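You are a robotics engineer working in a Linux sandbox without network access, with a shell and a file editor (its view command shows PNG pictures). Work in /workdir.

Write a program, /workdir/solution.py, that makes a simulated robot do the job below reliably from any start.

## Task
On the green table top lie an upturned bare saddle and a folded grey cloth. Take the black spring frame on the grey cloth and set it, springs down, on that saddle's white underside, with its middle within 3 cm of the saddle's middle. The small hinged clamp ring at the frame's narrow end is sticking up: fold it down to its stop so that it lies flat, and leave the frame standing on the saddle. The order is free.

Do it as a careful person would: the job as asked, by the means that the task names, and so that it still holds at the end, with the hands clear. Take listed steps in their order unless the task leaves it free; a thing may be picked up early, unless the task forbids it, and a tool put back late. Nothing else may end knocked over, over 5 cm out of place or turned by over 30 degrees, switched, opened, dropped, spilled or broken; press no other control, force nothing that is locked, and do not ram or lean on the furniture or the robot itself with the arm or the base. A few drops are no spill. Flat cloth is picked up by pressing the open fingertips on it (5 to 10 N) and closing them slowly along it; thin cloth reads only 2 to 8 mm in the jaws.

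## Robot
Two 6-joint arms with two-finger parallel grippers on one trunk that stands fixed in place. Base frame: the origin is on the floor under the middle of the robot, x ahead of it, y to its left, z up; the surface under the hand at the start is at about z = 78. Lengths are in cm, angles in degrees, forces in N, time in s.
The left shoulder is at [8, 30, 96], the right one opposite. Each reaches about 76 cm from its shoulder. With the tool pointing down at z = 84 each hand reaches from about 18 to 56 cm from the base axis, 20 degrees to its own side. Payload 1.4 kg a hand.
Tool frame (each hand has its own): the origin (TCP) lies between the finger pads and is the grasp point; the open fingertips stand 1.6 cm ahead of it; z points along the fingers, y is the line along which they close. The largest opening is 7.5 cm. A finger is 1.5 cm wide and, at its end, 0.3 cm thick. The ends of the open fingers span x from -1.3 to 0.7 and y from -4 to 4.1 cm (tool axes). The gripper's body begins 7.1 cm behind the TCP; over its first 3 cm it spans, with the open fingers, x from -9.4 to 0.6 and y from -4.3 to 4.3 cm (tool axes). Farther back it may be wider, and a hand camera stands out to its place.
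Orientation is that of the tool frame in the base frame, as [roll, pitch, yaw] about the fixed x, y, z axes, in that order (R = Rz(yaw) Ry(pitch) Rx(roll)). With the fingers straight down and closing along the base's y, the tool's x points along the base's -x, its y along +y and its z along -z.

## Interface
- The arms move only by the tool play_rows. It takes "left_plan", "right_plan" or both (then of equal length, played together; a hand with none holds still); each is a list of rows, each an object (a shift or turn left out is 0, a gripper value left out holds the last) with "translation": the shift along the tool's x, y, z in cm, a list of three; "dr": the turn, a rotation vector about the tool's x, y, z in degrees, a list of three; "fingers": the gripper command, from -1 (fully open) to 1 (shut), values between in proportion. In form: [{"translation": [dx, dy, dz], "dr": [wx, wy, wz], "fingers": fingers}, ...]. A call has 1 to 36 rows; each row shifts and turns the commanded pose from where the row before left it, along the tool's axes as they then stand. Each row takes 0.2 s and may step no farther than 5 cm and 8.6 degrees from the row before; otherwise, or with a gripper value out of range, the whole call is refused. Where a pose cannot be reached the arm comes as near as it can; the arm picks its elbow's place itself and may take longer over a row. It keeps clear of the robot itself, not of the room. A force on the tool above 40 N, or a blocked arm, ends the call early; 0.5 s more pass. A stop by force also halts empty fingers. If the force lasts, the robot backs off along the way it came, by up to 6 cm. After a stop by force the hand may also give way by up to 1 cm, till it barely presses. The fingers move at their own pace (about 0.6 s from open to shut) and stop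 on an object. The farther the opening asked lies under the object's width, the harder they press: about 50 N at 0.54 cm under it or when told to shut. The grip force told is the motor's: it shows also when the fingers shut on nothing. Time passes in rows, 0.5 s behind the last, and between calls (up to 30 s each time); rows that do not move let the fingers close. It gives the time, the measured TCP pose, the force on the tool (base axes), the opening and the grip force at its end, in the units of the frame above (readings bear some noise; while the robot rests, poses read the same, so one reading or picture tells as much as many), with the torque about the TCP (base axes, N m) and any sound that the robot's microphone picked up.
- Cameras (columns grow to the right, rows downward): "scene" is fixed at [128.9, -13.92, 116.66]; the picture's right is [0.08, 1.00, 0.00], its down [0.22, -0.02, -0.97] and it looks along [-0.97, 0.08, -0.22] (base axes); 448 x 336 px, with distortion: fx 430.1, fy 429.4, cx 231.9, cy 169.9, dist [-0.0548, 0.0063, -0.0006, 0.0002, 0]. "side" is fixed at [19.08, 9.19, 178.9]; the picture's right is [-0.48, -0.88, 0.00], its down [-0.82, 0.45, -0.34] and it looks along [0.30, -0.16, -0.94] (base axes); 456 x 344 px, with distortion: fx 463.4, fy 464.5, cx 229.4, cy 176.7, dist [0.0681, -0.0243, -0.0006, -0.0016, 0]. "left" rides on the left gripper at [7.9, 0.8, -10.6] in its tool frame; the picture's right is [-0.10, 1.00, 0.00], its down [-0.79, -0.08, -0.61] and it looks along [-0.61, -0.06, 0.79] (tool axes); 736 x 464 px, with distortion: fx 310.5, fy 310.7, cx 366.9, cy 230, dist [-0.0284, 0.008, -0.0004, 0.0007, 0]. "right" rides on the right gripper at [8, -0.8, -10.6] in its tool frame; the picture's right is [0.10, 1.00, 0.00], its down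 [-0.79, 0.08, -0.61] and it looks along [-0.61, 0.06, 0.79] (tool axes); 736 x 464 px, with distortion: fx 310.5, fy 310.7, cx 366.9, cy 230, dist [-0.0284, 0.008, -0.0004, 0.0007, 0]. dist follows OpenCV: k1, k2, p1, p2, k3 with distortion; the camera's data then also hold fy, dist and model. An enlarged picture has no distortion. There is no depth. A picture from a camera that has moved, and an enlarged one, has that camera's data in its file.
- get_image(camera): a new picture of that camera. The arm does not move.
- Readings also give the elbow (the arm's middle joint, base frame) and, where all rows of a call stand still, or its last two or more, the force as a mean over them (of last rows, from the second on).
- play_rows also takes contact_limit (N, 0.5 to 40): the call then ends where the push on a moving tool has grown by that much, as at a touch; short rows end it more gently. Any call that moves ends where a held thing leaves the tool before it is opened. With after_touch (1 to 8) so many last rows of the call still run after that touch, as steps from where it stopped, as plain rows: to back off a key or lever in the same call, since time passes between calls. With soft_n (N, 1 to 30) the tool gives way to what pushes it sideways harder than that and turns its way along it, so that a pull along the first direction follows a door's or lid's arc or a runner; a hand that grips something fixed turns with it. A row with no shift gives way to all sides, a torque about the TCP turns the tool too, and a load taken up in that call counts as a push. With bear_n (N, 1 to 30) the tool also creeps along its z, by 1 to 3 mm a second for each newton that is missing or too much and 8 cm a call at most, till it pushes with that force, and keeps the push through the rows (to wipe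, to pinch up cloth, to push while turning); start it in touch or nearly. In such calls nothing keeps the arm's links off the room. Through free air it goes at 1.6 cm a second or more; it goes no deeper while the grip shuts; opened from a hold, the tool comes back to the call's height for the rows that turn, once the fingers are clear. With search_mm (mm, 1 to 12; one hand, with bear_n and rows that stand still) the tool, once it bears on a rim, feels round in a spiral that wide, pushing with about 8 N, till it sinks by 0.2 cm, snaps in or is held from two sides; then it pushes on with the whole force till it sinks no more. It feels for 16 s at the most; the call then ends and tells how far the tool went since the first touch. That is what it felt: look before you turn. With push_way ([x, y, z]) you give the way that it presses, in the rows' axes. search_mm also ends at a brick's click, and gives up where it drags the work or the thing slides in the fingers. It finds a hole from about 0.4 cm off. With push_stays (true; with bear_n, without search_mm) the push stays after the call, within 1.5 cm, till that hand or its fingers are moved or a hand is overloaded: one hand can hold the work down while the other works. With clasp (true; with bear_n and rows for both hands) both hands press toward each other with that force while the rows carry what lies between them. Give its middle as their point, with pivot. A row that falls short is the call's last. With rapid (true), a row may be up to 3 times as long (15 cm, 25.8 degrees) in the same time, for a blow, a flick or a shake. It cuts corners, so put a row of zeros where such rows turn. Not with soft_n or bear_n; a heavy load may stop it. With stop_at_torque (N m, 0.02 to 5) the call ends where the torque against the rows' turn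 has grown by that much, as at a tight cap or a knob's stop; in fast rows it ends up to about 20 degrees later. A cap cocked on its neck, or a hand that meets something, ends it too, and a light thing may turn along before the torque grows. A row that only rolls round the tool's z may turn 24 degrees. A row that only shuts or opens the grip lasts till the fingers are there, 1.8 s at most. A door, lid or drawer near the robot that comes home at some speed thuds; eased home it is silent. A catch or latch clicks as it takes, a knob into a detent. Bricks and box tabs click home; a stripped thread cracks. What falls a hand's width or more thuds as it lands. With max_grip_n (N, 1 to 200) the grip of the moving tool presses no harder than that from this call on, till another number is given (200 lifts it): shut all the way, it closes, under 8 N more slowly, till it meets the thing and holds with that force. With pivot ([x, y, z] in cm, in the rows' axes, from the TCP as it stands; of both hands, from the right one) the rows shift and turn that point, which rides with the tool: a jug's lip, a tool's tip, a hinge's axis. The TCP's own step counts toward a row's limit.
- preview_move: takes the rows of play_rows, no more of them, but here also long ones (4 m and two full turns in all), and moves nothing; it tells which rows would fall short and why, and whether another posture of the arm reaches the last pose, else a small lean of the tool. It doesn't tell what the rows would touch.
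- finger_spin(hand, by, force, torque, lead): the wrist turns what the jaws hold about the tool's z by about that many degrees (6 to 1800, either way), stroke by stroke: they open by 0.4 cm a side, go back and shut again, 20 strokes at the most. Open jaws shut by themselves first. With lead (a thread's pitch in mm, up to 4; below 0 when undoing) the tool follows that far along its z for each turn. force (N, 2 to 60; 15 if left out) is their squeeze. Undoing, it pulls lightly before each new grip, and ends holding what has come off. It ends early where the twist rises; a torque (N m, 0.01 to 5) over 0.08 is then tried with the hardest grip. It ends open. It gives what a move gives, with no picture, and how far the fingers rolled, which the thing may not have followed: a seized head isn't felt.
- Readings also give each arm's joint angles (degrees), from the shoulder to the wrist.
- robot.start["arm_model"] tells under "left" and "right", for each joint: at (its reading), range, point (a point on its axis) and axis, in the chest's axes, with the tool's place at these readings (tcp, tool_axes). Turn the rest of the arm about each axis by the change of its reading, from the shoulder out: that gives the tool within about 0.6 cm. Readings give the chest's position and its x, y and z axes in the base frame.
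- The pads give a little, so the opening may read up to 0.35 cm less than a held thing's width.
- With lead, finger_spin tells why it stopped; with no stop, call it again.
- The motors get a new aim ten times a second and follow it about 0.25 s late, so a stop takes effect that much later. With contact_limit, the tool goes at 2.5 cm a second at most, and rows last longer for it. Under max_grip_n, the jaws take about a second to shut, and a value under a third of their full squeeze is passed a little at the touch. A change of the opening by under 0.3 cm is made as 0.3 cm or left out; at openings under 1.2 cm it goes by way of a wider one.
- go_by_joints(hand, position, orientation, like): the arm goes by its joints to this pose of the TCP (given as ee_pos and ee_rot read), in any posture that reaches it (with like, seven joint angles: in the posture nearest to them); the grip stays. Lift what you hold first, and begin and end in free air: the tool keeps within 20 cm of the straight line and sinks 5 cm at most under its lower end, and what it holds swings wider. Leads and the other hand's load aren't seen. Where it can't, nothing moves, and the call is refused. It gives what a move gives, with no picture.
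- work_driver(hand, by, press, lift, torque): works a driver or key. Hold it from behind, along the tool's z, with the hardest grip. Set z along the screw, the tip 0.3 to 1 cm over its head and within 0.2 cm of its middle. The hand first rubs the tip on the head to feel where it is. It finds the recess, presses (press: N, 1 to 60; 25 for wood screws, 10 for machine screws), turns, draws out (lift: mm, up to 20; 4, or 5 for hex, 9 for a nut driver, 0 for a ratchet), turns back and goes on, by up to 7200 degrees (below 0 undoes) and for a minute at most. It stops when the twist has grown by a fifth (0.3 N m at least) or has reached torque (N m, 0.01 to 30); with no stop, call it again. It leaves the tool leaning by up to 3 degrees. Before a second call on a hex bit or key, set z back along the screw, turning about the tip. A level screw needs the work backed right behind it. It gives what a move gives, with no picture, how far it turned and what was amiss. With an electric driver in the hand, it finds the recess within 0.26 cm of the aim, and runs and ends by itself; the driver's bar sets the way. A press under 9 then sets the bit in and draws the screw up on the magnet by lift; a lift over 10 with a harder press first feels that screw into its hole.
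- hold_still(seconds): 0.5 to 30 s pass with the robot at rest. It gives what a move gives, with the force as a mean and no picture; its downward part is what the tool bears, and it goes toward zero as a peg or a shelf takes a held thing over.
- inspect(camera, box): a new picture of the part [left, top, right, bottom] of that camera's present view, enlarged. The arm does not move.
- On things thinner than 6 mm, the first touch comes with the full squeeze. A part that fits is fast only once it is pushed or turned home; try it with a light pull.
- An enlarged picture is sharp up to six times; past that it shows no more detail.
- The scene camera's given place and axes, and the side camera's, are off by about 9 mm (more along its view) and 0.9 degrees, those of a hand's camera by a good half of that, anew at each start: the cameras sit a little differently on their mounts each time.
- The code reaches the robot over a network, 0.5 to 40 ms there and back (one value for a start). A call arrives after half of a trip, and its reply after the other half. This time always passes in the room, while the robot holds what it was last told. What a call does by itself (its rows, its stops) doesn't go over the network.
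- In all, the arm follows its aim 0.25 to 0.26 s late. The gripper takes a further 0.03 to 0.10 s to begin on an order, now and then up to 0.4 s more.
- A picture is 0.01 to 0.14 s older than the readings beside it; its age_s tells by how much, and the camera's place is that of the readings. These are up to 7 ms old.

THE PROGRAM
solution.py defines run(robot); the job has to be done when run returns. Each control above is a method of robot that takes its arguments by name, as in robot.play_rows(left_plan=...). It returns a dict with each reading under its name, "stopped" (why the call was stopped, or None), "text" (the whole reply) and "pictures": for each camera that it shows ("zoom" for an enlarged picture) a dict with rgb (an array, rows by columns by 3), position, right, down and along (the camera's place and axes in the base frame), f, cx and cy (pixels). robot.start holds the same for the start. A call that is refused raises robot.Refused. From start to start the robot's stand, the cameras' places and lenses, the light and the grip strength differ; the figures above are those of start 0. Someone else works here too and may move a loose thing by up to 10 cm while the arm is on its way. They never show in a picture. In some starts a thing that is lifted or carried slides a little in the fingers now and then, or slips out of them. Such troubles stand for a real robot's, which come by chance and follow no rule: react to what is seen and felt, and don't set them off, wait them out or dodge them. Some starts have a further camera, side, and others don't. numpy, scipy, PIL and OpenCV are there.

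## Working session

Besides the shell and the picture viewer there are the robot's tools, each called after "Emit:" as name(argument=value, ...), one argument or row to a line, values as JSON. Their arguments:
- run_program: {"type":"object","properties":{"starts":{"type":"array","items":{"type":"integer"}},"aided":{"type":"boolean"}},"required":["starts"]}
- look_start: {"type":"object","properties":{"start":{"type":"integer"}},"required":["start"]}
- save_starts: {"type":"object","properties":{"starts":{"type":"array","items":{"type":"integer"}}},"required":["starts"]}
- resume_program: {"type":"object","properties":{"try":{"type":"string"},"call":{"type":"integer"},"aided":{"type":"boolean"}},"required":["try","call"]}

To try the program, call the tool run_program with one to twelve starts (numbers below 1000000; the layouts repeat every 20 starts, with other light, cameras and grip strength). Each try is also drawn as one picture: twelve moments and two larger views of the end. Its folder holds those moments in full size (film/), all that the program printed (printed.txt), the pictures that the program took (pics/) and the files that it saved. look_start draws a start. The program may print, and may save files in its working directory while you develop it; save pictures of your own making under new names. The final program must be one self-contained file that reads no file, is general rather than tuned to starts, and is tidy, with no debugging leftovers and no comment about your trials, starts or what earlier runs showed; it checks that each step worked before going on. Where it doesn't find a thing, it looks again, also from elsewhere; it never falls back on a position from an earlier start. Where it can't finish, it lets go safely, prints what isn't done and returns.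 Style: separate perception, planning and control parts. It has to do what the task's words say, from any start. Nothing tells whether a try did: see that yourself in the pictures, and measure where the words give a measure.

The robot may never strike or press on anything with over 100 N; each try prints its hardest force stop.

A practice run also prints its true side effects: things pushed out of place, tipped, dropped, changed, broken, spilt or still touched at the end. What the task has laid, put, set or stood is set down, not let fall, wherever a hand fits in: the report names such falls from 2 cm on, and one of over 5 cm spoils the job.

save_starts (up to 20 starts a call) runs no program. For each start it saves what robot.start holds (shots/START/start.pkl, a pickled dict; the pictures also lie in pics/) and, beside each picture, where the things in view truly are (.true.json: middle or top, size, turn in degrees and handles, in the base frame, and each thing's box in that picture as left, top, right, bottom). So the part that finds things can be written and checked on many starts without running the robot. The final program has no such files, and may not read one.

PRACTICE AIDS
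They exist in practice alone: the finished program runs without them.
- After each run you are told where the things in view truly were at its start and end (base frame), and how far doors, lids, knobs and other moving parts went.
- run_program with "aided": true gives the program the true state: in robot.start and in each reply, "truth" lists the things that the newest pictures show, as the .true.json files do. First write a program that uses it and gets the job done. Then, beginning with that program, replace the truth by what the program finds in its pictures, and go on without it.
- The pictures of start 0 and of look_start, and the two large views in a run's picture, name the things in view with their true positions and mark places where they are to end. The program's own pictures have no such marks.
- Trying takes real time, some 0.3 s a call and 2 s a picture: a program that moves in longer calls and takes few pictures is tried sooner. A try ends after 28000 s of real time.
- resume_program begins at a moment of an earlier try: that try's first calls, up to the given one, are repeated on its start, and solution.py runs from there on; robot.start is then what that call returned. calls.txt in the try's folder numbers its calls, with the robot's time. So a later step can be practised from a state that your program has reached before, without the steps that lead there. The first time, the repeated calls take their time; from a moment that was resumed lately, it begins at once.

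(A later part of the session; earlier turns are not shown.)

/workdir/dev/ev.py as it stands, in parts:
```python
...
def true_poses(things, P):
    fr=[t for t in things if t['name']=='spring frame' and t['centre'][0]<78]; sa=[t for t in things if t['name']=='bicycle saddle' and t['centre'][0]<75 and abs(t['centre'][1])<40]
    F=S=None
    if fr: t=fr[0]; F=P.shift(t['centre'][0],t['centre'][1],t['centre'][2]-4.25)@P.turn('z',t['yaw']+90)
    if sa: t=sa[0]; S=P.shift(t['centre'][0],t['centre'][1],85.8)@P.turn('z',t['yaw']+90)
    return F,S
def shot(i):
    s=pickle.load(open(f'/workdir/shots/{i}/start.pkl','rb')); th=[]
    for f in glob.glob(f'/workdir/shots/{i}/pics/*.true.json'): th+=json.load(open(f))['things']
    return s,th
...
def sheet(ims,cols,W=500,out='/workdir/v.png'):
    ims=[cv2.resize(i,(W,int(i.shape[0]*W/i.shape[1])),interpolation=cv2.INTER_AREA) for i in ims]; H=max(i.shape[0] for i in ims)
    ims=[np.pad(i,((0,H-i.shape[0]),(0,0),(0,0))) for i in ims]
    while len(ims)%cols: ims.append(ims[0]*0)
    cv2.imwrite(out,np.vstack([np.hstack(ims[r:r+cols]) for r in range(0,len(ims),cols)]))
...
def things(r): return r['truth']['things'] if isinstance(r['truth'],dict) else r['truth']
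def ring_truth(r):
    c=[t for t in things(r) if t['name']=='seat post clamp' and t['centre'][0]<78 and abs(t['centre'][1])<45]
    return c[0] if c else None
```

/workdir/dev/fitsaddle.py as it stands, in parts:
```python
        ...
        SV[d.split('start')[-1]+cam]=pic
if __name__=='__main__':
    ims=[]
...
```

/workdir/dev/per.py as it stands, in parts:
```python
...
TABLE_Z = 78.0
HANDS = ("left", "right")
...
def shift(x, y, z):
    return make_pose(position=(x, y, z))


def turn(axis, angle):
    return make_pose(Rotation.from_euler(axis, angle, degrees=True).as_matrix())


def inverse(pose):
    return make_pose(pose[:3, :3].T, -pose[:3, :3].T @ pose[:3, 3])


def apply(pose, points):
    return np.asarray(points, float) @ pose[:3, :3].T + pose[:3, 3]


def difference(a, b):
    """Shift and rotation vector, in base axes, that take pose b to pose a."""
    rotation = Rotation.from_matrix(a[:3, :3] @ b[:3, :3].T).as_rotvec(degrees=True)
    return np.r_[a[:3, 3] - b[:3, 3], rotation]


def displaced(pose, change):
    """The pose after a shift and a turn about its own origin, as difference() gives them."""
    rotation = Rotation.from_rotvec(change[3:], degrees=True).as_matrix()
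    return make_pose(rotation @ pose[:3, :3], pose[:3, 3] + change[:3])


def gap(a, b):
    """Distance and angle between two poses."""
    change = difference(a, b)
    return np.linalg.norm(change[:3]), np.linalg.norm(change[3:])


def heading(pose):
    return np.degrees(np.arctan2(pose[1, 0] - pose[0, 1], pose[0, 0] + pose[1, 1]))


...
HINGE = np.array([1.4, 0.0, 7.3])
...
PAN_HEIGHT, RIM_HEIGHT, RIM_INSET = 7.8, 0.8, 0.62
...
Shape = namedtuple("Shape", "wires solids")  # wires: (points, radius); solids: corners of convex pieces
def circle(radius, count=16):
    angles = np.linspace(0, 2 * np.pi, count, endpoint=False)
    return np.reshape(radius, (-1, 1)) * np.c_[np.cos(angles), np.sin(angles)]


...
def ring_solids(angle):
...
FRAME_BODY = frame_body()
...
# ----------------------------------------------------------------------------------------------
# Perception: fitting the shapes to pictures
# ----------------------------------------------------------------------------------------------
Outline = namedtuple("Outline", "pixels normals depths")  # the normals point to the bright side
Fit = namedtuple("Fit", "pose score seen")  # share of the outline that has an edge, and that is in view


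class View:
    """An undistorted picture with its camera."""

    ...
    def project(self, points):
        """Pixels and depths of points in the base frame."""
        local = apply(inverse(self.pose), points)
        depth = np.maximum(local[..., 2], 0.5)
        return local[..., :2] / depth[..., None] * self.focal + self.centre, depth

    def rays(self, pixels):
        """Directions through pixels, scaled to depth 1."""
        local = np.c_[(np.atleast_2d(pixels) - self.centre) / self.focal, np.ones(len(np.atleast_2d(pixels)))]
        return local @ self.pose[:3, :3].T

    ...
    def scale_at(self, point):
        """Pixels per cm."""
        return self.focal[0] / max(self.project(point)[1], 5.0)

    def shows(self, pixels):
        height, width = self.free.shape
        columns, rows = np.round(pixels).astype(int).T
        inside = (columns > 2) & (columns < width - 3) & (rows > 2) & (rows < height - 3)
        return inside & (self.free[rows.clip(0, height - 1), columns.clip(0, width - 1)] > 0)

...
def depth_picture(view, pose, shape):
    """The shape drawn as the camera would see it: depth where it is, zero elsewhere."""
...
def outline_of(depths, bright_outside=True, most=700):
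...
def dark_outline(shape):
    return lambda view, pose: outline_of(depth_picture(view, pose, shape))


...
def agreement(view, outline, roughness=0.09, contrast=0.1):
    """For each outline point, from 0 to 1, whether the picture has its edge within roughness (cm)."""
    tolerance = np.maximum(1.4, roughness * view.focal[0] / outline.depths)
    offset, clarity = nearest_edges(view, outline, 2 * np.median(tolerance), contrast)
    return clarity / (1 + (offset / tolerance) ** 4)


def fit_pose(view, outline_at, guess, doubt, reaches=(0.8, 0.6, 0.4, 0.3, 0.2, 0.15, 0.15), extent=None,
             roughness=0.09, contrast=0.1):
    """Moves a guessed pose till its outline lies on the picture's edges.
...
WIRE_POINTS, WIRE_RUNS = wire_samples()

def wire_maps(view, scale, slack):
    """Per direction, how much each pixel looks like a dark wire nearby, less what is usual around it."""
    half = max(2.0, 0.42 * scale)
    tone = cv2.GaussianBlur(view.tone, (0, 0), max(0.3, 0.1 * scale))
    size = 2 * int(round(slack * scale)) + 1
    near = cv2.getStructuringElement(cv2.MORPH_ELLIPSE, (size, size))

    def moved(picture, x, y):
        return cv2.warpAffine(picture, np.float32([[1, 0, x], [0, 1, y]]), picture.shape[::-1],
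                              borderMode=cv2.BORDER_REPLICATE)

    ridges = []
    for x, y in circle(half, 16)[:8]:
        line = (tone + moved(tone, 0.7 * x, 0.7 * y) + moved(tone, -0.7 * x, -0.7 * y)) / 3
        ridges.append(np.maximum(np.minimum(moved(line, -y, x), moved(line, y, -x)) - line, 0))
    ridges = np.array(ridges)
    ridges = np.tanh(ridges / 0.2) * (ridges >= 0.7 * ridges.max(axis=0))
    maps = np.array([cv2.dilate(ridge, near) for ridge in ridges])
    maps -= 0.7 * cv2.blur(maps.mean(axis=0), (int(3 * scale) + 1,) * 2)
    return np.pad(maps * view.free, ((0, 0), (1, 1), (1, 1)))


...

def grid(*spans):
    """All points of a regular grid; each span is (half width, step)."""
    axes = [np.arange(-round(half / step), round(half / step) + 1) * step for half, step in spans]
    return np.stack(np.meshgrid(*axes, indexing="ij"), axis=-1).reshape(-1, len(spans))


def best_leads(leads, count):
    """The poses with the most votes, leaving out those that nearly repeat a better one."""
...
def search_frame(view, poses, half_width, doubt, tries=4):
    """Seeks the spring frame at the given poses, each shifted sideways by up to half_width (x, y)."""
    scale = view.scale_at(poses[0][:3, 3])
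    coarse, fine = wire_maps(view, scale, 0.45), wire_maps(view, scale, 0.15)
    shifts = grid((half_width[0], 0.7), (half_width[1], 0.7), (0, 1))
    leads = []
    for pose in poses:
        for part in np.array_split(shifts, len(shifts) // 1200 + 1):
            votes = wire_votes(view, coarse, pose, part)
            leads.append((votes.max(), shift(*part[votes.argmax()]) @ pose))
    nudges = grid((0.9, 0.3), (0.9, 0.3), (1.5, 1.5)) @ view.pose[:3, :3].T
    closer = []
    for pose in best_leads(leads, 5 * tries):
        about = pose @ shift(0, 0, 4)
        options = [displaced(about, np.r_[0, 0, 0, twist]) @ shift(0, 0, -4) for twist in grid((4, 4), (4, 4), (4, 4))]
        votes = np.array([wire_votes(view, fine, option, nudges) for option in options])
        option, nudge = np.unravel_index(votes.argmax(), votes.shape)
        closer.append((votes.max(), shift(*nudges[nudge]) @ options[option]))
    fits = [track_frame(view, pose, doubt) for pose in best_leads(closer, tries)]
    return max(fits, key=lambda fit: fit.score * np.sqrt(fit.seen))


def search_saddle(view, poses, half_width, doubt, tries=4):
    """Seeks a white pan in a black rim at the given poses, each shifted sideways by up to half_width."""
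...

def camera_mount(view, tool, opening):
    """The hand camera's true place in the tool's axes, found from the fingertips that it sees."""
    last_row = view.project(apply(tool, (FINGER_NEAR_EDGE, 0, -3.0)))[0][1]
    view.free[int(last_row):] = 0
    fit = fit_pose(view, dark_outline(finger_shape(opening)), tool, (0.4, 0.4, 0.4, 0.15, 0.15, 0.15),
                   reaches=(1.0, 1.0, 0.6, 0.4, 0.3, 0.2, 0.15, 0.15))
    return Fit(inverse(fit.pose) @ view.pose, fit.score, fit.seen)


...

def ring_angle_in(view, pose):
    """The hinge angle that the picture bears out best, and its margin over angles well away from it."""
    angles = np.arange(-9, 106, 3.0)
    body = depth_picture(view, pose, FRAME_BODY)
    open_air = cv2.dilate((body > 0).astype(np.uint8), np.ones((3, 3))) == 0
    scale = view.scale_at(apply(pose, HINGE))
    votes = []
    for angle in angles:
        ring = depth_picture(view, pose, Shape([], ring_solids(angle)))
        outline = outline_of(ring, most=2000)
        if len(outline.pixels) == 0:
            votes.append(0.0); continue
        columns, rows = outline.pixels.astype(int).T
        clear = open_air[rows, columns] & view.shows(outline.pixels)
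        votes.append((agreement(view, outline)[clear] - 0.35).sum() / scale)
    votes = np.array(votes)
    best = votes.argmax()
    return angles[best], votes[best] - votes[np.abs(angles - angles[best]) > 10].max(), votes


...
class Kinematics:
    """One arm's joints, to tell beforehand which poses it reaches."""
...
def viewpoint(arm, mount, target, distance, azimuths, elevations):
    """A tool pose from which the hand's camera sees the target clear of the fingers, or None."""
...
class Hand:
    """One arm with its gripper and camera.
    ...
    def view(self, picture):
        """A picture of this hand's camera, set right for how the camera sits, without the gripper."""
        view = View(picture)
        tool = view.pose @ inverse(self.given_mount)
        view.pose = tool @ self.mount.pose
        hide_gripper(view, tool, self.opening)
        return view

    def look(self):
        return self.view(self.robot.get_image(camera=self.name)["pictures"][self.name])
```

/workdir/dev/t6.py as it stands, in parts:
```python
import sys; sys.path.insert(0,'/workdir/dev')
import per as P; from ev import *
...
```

View /workdir/v.png

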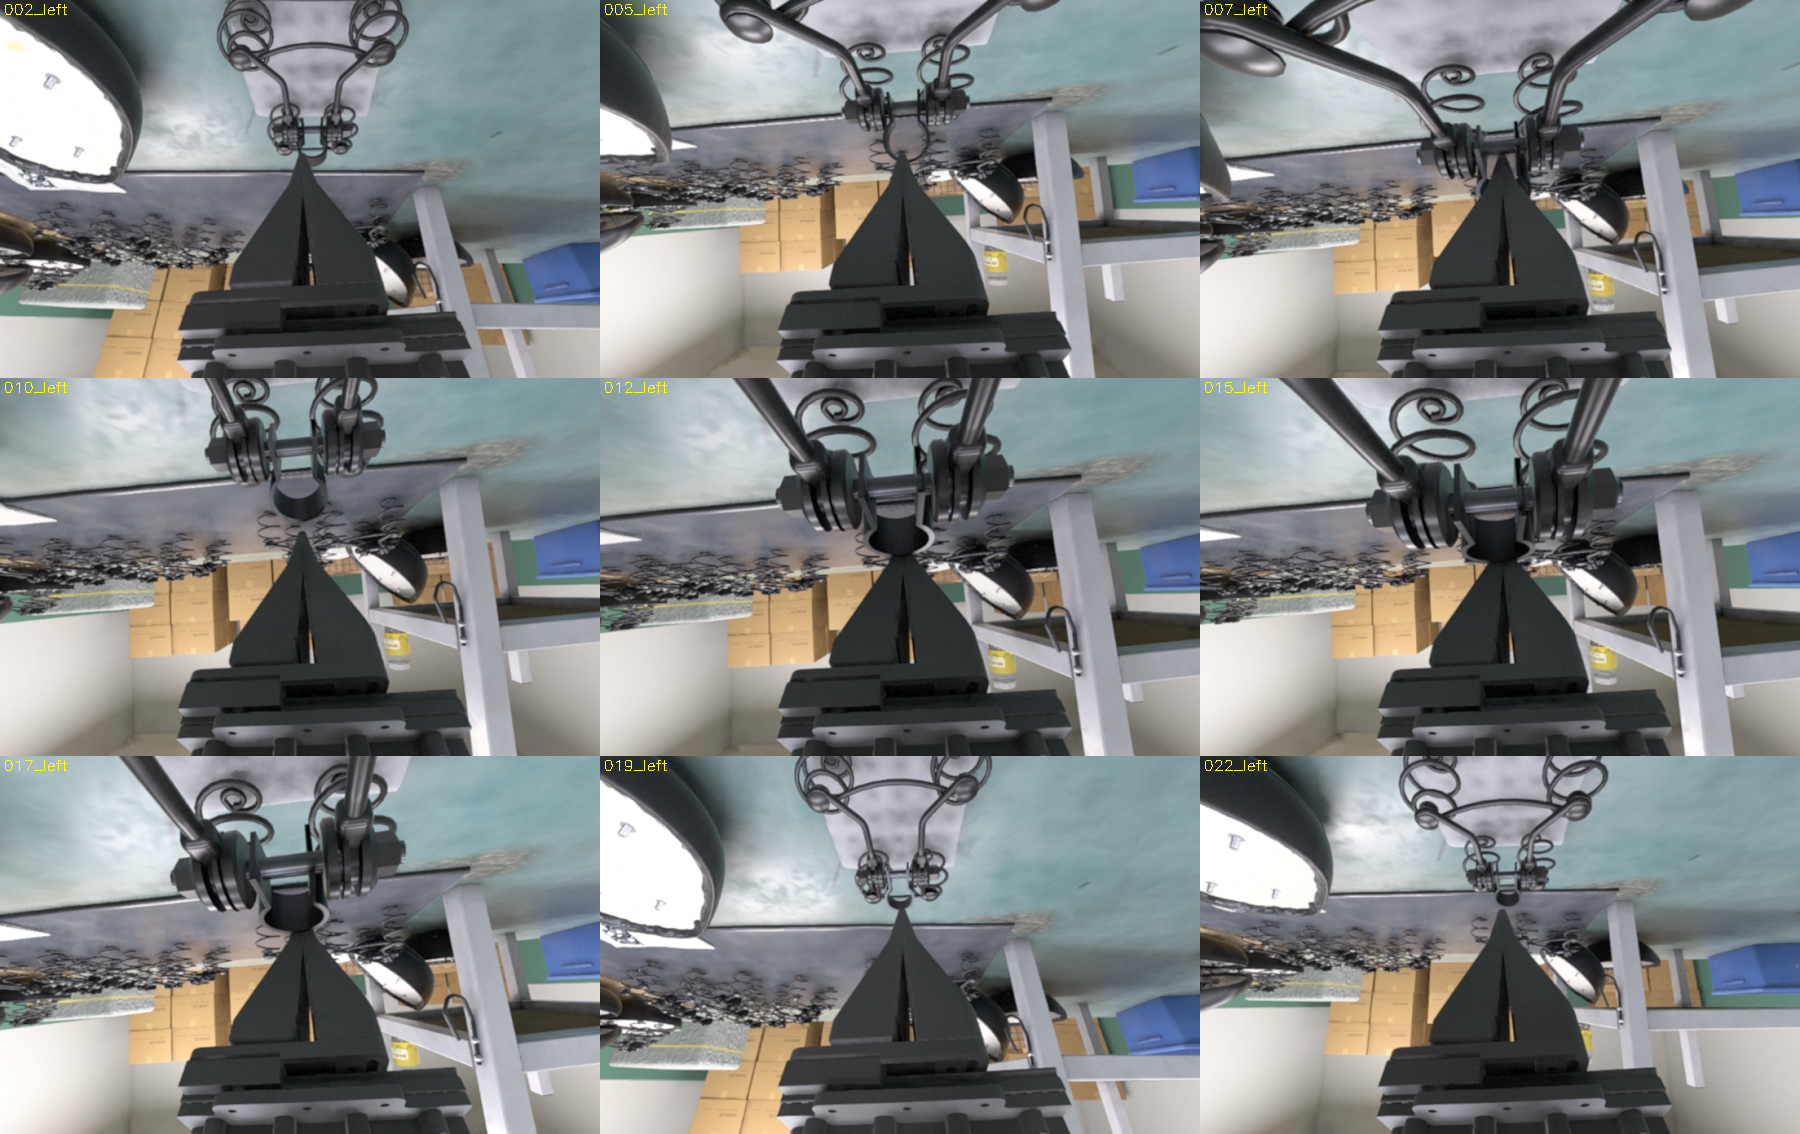

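```bash
cd /workdir; cat > dev/t7.py <<'E'
import sys; sys.path.insert(0,'/workdir/dev')
import per as P; from ev import *
np.set_printoptions(precision=2,suppress=True,linewidth=200)
class R:
    def __init__(s,st): s.start=st
def views(path,h='left'):
    log=pickle.load(open(path,'rb')); H=P.Hand(R(log[0][2]),h)
    for n,kw,r in log[1:]:
        if h+'_ee_pos' in r: H.readings=r
        if n=='get_image' and kw['camera']==h: yield H.view(r['pictures'][h]),r,H
def crop(v,pose,ang,label):
    c=v.project(P.apply(pose,P.HINGE+(1.5,0,0)))[0]; s=v.scale_at(P.apply(pose,P.HINGE)); half=5.5*s; k=400/(2*half)
    M=np.float32([[k,0,200-k*c[0]],[0,k,200-k*c[1]]]); im=cv2.warpAffine((255*(v.rgb[:,:,::-1]/255.)**.6).astype(np.uint8),M,(400,400),flags=cv2.INTER_CUBIC)
    for sh,col in ((P.FRAME_BODY,(0,255,255)),(P.Shape([],P.ring_solids(ang)),(0,0,255))):
        for u in P.outline_of(P.depth_picture(v,pose,sh),most=5000).pixels@M[:,:2].T+M[:,2]: cv2.circle(im,tuple(u.astype(int)),1,col,-1)
    im=np.ascontiguousarray(im[::-1,::-1]); cv2.putText(im,label,(3,14),0,.5,(0,255,0)); return im
if __name__=='__main__':
  ims=[]
  for s in (13,10):
    vs=list(views(f'runs/008_start{s}/log.pkl'))
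    for v,r,H in vs[:1]+vs[-4:]:
        F,_=true_poses(things(r),P); a=ring_truth(r)['now']
        f=P.search_frame(v,[P.shift(0,0,z)@F for z in(-2,0,2)],(5,5),(2,2,2,6,6,6))
        ims.append(crop(v,f.pose,a,f'{s} true {a} est {P.ring_angle_in(v,f.pose)[0]}'))
  sheet(ims,5,400)
E
python3 dev/t7.py
```

```text
(no output)
```

View /workdir/v.png

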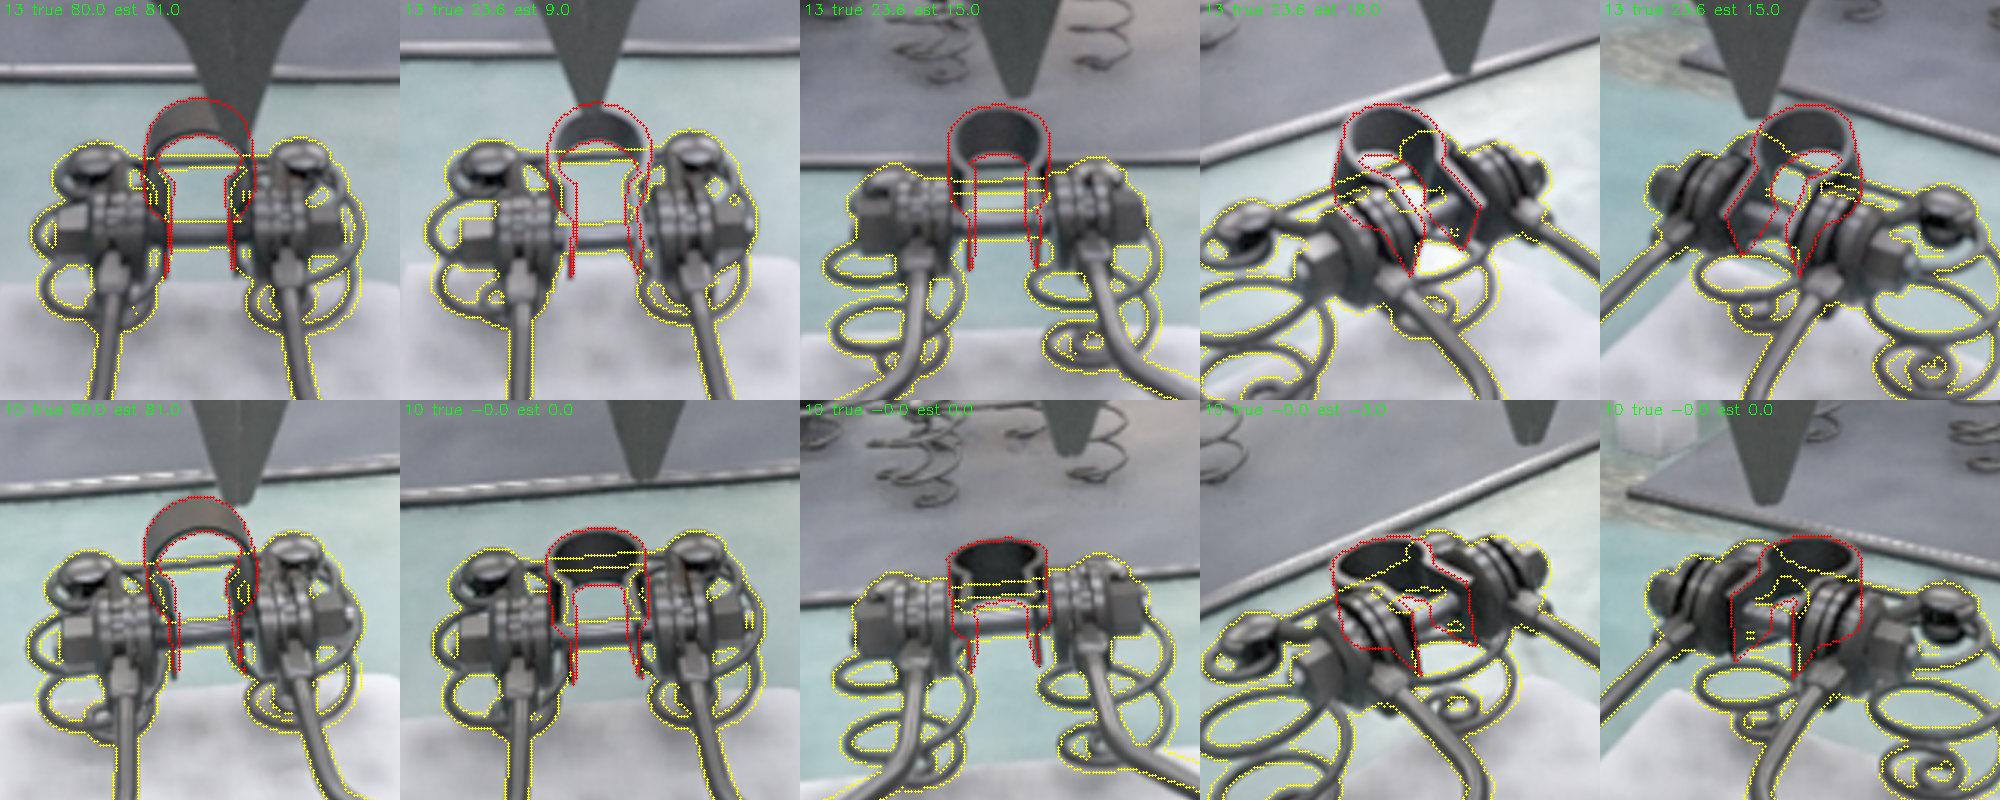

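```bash
cd /workdir; cat > dev/t8.py <<'E'
import sys; sys.path.insert(0,'/workdir/dev')
from t7 import *
rng=np.random.default_rng(0)
for s in (0,5,10,13):
    vs=list(views(f'runs/008_start{s}/log.pkl'))
    v,r,H=vs[0]; Ft,_=true_poses(things(r),P)
    F0=P.search_frame(v,[P.shift(0,0,z)@Ft for z in(-2,0,2)],(5,5),(2,2,2,6,6,6)).pose
    for k in (1,3,6):
        v,r,H=vs[k]; Fk,_=true_poses(things(r),P); G=P.shift(*(Fk-Ft)[:3,3])@F0
        line=f'{s} {k}:'
        for e in (0,1,1,2,2,5,8):
            d=rng.normal(size=3)*(1,1,.4); g=P.shift(*(e*d/np.linalg.norm(d)))@G
            t=time.time(); f=P.search_frame(v,[P.shift(0,0,z)@g for z in(-1,0,1)],(2.1,2.1),(1,1,1,3,3,3))
            line+=f' | {f.score:.2f} {P.gap(f.pose,G)[0]:.1f}'
        print(line,f'{time.time()-t:.1f}s')
E
python3 dev/t8.py
```

```text
0 1: | 0.53 0.6 | 0.57 0.5 | 0.57 0.5 | 0.59 0.5 | 0.49 0.7 | 0.10 3.7 | 0.10 9.8 0.7s
0 3: | 0.39 0.5 | 0.54 0.8 | 0.24 3.9 | 0.23 2.3 | 0.55 0.7 | 0.55 0.7 | 0.11 7.9 0.7s
0 6: | 0.38 1.2 | 0.62 0.7 | 0.56 0.8 | 0.44 0.9 | 0.61 0.7 | 0.14 6.0 | 0.15 7.9 0.8s
5 1: | 0.61 0.8 | 0.60 0.7 | 0.59 0.9 | 0.57 0.9 | 0.62 0.7 | 0.14 6.7 | 0.15 5.3 0.8s
5 3: | 0.61 0.7 | 0.62 0.7 | 0.61 0.7 | 0.63 0.7 | 0.62 0.7 | 0.26 3.3 | 0.26 7.3 0.4s
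5 6: | 0.32 1.8 | 0.24 2.3 | 0.31 1.4 | 0.25 3.5 | 0.31 1.8 | 0.17 7.2 | 0.24 8.4 0.6s
10 1: | 0.44 0.7 | 0.50 0.8 | 0.61 0.8 | 0.44 0.7 | 0.45 0.7 | 0.12 8.6 | 0.19 7.9 0.4s
10 3: | 0.65 0.8 | 0.50 1.0 | 0.54 0.7 | 0.64 0.8 | 0.64 0.8 | 0.19 6.9 | 0.25 7.1 0.3s
10 6: | 0.60 0.8 | 0.56 0.7 | 0.57 0.7 | 0.62 0.6 | 0.58 0.8 | 0.25 7.8 | 0.13 6.1 0.5s
13 1: | 0.25 2.9 | 0.55 0.1 | 0.58 0.1 | 0.32 2.1 | 0.42 1.1 | 0.16 4.1 | 0.17 8.3 0.9s
13 3: | 0.55 0.2 | 0.54 0.2 | 0.61 0.1 | 0.61 0.1 | 0.49 0.5 | 0.41 0.7 | 0.09 4.8 0.5s
13 6: | 0.62 0.5 | 0.50 0.7 | 0.60 0.5 | 0.60 0.5 | 0.61 0.5 | 0.17 2.8 | 0.28 5.3 0.7s
```

```bash
cd /workdir; python3 - <<'E'
s=open('src/c_vision.py').read()
old=s[s.index("def wire_maps("):s.index("def grid(")]
new='''def spread_out(view, cues, scale, slack):
    """Maps of a cue, one per direction, widened by slack (cm) and less what is usual around each pixel."""
    size = 2 * int(round(slack * scale)) + 1
    near = cv2.getStructuringElement(cv2.MORPH_ELLIPSE, (size, size))
    maps = np.array([cv2.dilate(cue, near) for cue in cues])
    maps -= 0.7 * cv2.blur(maps.mean(axis=0), (int(3 * scale) + 1,) * 2)
    return np.pad(maps * view.free, ((0, 0), (1, 1), (1, 1)))


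def wire_cues(view, scale):
    """For 8 directions over half a turn, how much each pixel looks like a dark wire."""
    tone = cv2.GaussianBlur(view.tone, (0, 0), max(0.3, 0.1 * scale))

    def moved(picture, x, y):
        return cv2.warpAffine(picture, np.float32([[1, 0, x], [0, 1, y]]), picture.shape[::-1],
                              borderMode=cv2.BORDER_REPLICATE)

    ridges = []
    for x, y in circle(max(2.0, 0.42 * scale), 16)[:8]:
        line = (tone + moved(tone, 0.7 * x, 0.7 * y) + moved(tone, -0.7 * x, -0.7 * y)) / 3
        ridges.append(np.maximum(np.minimum(moved(line, -y, x), moved(line, y, -x)) - line, 0))
    ridges = np.array(ridges)
    return np.tanh(ridges / 0.2) * (ridges >= 0.7 * ridges.max(axis=0))


def edge_cues(view):
    """For 16 directions over a full turn, how much each pixel looks like a step from dark to bright."""
    down, right = np.gradient(view.tone)
    size = np.hypot(right, down)
    return [np.tanh(size / 0.1) * (right * x + down * y > 0.94 * size) for x, y in circle(1).astype(np.float32)]


def votes_for(view, maps, points, directions, shifts):
    """How well points with their directions in the picture match the maps under each of many shifts."""
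    layer = np.round(np.arctan2(directions[:, 1], directions[:, 0]) * 8 / np.pi).astype(np.int32) % len(maps)
    local = apply(inverse(view.pose), points).astype(np.float32)
    moves = (shifts @ view.pose[:3, :3]).astype(np.float32)
    near = 1 / np.maximum(local[:, 2] + moves[:, 2:], 1)
    columns, rows = (((local[:, i] + moves[:, i:i + 1]) * near * np.float32(view.focal[i])
                      + np.float32(view.centre[i] + 1.5)).clip(0, maps.shape[2 - i] - 1).astype(np.int32)
                     for i in (0, 1))
    return maps[layer, rows, columns].mean(axis=1)


def wire_votes(view, maps, pose, shifts):
    points = apply(pose, WIRE_POINTS)
    middle = points + shifts.mean(axis=0)
    runs = view.project(middle + 0.1 * WIRE_RUNS @ pose[:3, :3].T)[0] - view.project(middle)[0]
    return votes_for(view, maps, points, runs, shifts)


'''
s=s.replace(old,new)
s=s.replace("    coarse, fine = wire_maps(view, scale, 0.45), wire_maps(view, scale, 0.15)\n","    cues = wire_cues(view, scale)\n    coarse, fine = spread_out(view, cues, scale, 0.45), spread_out(view, cues, scale, 0.15)\n")
s=s.replace('''def camera_mount(''','''def refind_frame(view, guess, half_width=2.0, tries=3):
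    """Seeks the spring frame's outline close around a guess; this also works from very near."""
    scale = view.scale_at(apply(guess, HINGE))
    maps = spread_out(view, edge_cues(view), scale, 0.14)
    shifts = grid((half_width, 0.25), (half_width, 0.25), (1.25, 0.25))
    leads = []
    for yaw in (-4, 0, 4):
        pose = guess @ turn("z", yaw)
        outline = outline_of(depth_picture(view, pose, FRAME_BODY), most=400)
        if len(outline.pixels) < 30:
            return Fit(guess, 0.0, 0.0)
        points = view.pose[:3, 3] + view.rays(outline.pixels) * outline.depths[:, None]
        votes = votes_for(view, maps, points, outline.normals, shifts)
        leads += [(votes[i], shift(*shifts[i]) @ pose) for i in np.argsort(-votes)[:60]]
    fits = [fit_pose(view, dark_outline(FRAME_BODY), pose, (1, 1, 1, 3, 3, 3),
                     reaches=(0.4, 0.3, 0.3, 0.2, 0.15, 0.15), extent=WIRE_POINTS) for pose in best_leads(leads, tries)]
    return max(fits, key=lambda fit: fit.score)


def camera_mount(''')
open('src/c_vision.py','w').write(s)
E
cat src/[a-f]_*.py > dev/per.py; sed -i 's/f=P.search_frame(v,\[P.shift(0,0,z)@g for z in(-1,0,1)\],(2.1,2.1),(1,1,1,3,3,3))/f=P.refind_frame(v,g)/' dev/t8.py; python3 dev/t8.py
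```

```text
0 1: | 0.56 0.5 | 0.58 0.5 | 0.58 0.5 | 0.58 0.5 | 0.58 0.5 | 0.12 5.4 | 0.16 7.5 0.3s
0 3: | 0.56 0.7 | 0.56 0.7 | 0.56 0.7 | 0.54 0.7 | 0.56 0.7 | 0.23 3.7 | 0.11 9.4 0.4s
0 6: | 0.64 0.7 | 0.64 0.7 | 0.63 0.7 | 0.65 0.7 | 0.63 0.7 | 0.24 6.4 | 0.16 8.8 0.4s
5 1: | 0.63 0.7 | 0.62 0.7 | 0.60 0.7 | 0.61 0.7 | 0.62 0.7 | 0.14 6.8 | 0.24 8.7 0.3s
5 3: | 0.62 0.7 | 0.62 0.7 | 0.62 0.7 | 0.61 0.6 | 0.62 0.7 | 0.24 3.6 | 0.14 10.2 0.3s
5 6: | 0.33 1.5 | 0.33 1.5 | 0.36 1.4 | 0.38 1.6 | 0.33 1.4 | 0.21 3.6 | 0.27 6.8 0.4s
10 1: | 0.61 0.8 | 0.61 0.8 | 0.60 0.8 | 0.60 0.8 | 0.59 0.8 | 0.12 4.4 | 0.16 6.4 0.3s
10 3: | 0.65 0.8 | 0.65 0.8 | 0.66 0.8 | 0.64 0.8 | 0.64 0.8 | 0.17 4.3 | 0.00 8.0 0.1s
10 6: | 0.60 0.6 | 0.59 0.6 | 0.62 0.6 | 0.63 0.6 | 0.61 0.6 | 0.20 6.8 | 0.18 6.2 0.3s
13 1: | 0.57 0.1 | 0.57 0.1 | 0.58 0.1 | 0.57 0.1 | 0.56 0.1 | 0.15 3.7 | 0.18 8.7 0.4s
13 3: | 0.62 0.1 | 0.63 0.1 | 0.63 0.1 | 0.63 0.1 | 0.64 0.1 | 0.10 4.9 | 0.12 6.3 0.3s
13 6: | 0.61 0.5 | 0.62 0.5 | 0.61 0.5 | 0.62 0.5 | 0.62 0.5 | 0.13 5.1 | 0.23 8.4 0.5s
```

```bash
cd /workdir; python3 - <<'E'
s=open('src/c_vision.py').read()
old=s[s.index("def ring_angle_in("):]
new='''def ring_angle_in(view, pose):
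    """The hinge angle that the picture bears out best, and its lead over angles well away from it."""
    angles = np.arange(-9, 106, 3.0)
    body = (depth_picture(view, pose, FRAME_BODY) > 0).astype(np.uint8)
    open_air = cv2.dilate(body, np.ones((3, 3))) == 0
    votes = np.zeros(len(angles))
    for i, angle in enumerate(angles):
        outline = outline_of(depth_picture(view, pose, Shape([], ring_solids(angle))), most=2000)
        if len(outline.pixels):
            columns, rows = outline.pixels.astype(int).T
            counts = open_air[rows, columns] & view.shows(outline.pixels)
            votes[i] = (agreement(view, outline)[counts] - 0.35).sum() / view.scale_at(apply(pose, HINGE))
    best = votes.argmax()
    return Ring(float(angles[best]), float(votes[best] - votes[np.abs(angles - angles[best]) > 10].max()))


'''
s=s.replace(old,new)
s=s.replace('''that is in view


class View''','''that is in view
Ring = namedtuple("Ring", "angle lead")


class View''')
open('src/c_vision.py','w').write(s)
E
cat > src/d_scene.py <<'E'
# ----------------------------------------------------------------------------------------------
# Perception: finding the parts
# ----------------------------------------------------------------------------------------------

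WORK_MIDDLE, WORK_HALF_WIDTH = (54, 0), (20, 40)
PAN_Z = TABLE_Z + PAN_HEIGHT
CLOTH_Z = TABLE_Z + 2.0
NO_FIT = Fit(np.eye(4), 0.0, 0.0)
SURE_AFAR, SURE_NEAR = 0.6, 0.42  # the least score of a fit that is believed


def worth(fit):
    return fit.score * np.sqrt(fit.seen)


def variants(pose, yaws, heights):
    return [shift(0, 0, z) @ pose @ turn("z", yaw) for yaw in yaws for z in heights]


def frame_anywhere(view, heights):
    poses = variants(shift(*WORK_MIDDLE, 0), range(0, 360, 10), heights)
    return search_frame(view, poses, WORK_HALF_WIDTH, (3, 3, 1, 3, 3, 10))


def frame_around(view, guess, half_width, yaws=(-8, 0, 8)):
    return search_frame(view, variants(guess, yaws, (-2.5, 0, 2.5)), (half_width, half_width), (2, 2, 2, 6, 6, 6))


def saddle_anywhere(view):
    poses = variants(shift(*WORK_MIDDLE, PAN_Z), range(0, 360, 15), (0,))
    return search_saddle(view, poses, WORK_HALF_WIDTH, (3, 3, 1, 2, 2, 15))


def saddle_around(view, guess):
    return search_saddle(view, variants(guess, range(-30, 31, 10), (-3, 0, 3)), (13, 13), (3, 3, 2, 3, 3, 10))


def on_table(saddle):
    """A seen pose of the saddle, put level at its known height."""
    return shift(*saddle[:2, 3], PAN_Z) @ turn("z", heading(saddle))


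def frame_and_saddle(views, frame_guess, saddle_guess):
    """The saddle's pose, and the frame's pose relative to it (None for what isn't seen).

    Both are fitted in the same picture, so the error in the camera's place drops out. Each
    picture counts less along its line of sight than across it.
    """
    saddles, sightings = [], []
    for view in views:
        saddle = saddle_around(view, saddle_guess)
        if worth(saddle) < SURE_NEAR:
            continue
        saddles.append(saddle)
        frame = frame_around(view, frame_guess, 7)
        if worth(frame) >= SURE_NEAR:
            sight = inverse(saddle.pose) @ view.pose[:, 3]
            sightings.append((worth(frame) * worth(saddle), inverse(saddle.pose) @ frame.pose, sight[:3]))
    if not saddles:
        return None, None
    saddle = on_table(max(saddles, key=worth).pose)
    if not sightings:
        return saddle, None
    best = max(sightings, key=lambda sighting: sighting[0])[1]
    total, pull = np.zeros((6, 6)), np.zeros(6)
    for weight, pose, sight in sightings:
        if np.all(np.less(gap(pose, best), (3, 10))):
            firmness = np.eye(6)
            firmness[:3, :3] -= 0.93 * np.outer(sight, sight) / (sight @ sight)
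            total += weight ** 2 * firmness
            pull += weight ** 2 * firmness @ difference(pose, best)
    return saddle, displaced(best, np.linalg.solve(total, pull))


def box_around(view, point, reach):
    """The part of a picture within reach (cm) of a point, or None if the point is out of view."""
    pixel, size = view.project(point)[0], np.array(view.grey.shape[::-1])
    if np.any(pixel < 0) or np.any(pixel > size):
        return None
    half = np.minimum(reach * view.scale_at(point) * np.array([1, 0.75]), size / 2)
    middle = np.clip(pixel, half, size - half)
    return [int(edge) for edge in (*(middle - half), *(middle + half))]


class FixedCameras:
    """The cameras of the room, however many there are."""

    def __init__(self, robot):
        self.robot = robot
        self.first_views = {name: View(picture) for name, picture in robot.start["pictures"].items()
                            if name not in HANDS}

    def look(self):
        return [View(self.robot.get_image(camera=name)["pictures"][name]) for name in self.first_views]

    def look_at(self, point, reach):
        boxes = {name: box_around(view, point, reach) for name, view in self.first_views.items()}
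        return [View(self.robot.inspect(camera=name, box=box)["pictures"]["zoom"])
                for name, box in boxes.items() if box]


E
cat src/[a-d]_*.py src/e_*.py > dev/per.py; cat > dev/t9.py <<'E'
import sys; sys.path.insert(0,'/workdir/dev')
import per as P; from ev import *
np.set_printoptions(precision=1,suppress=True,linewidth=200)
s,th=shot(0)
for h,sg in (('right',1),('left',-1)):
  A=P.Kinematics(s,h); v=P.View(s['pictures'][h]); M=P.inverse(tp(s,h))@v.pose
  for tgt in ((51,-17.6,90),(56,-12.6,90),(60,-25,90),(54,10,82)):
    for d in (42,60):
      out=[]
      for az in (30,45,60,75):
        for el in (32,40):
          T=P.viewpoint(A,M,np.array(tgt),d,[sg*az],[el])
          if T is not None: out.append(f'{az}/{el}:{T[:3,3].round().astype(int)}')
      print(h,tgt,d,' '.join(out))
E
python3 dev/t9.py
```

```text
right (51, -17.6, 90) 42 30/32:[ 32 -29 110] 30/40:[ 34 -28 113] 45/32:[ 35 -34 110]
right (51, -17.6, 90) 60 
right (56, -12.6, 90) 42 30/32:[ 37 -24 110] 30/40:[ 39 -23 113] 45/32:[ 40 -29 110]
right (56, -12.6, 90) 60 
right (60, -25, 90) 42 30/32:[ 41 -37 110]
right (60, -25, 90) 60 
right (54, 10, 82) 42 30/32:[ 35  -2 102] 30/40:[ 37   0 105] 45/32:[ 38  -6 102] 45/40:[ 40  -4 105] 60/32:[ 43 -10 102] 60/40:[ 45  -7 105] 75/32:[ 49 -12 102]
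right (54, 10, 82) 60 30/32:[ 22 -10 111] 45/32:[ 28 -17 111] 45/40:[ 31 -14 116] 60/32:[ 36 -23 111]
left (51, -17.6, 90) 42 30/32:[ 32  -6 110] 45/32:[ 35  -1 110] 60/32:[ 40   2 110] 75/32:[ 45   4 110]
left (51, -17.6, 90) 60 45/32:[ 25  10 119]
left (56, -12.6, 90) 42 30/32:[ 37  -1 110] 45/32:[ 40   4 110] 60/32:[ 45   7 110]
left (56, -12.6, 90) 60 45/32:[ 30  15 119]
left (60, -25, 90) 42 
left (60, -25, 90) 60 45/32:[ 34   2 119]
left (54, 10, 82) 42 30/32:[ 35  22 102] 30/40:[ 37  20 105] 45/32:[ 38  26 102] 45/40:[ 40  24 105] 60/32:[ 43  30 102] 60/40:[ 44  27 105]
left (54, 10, 82) 60 
```

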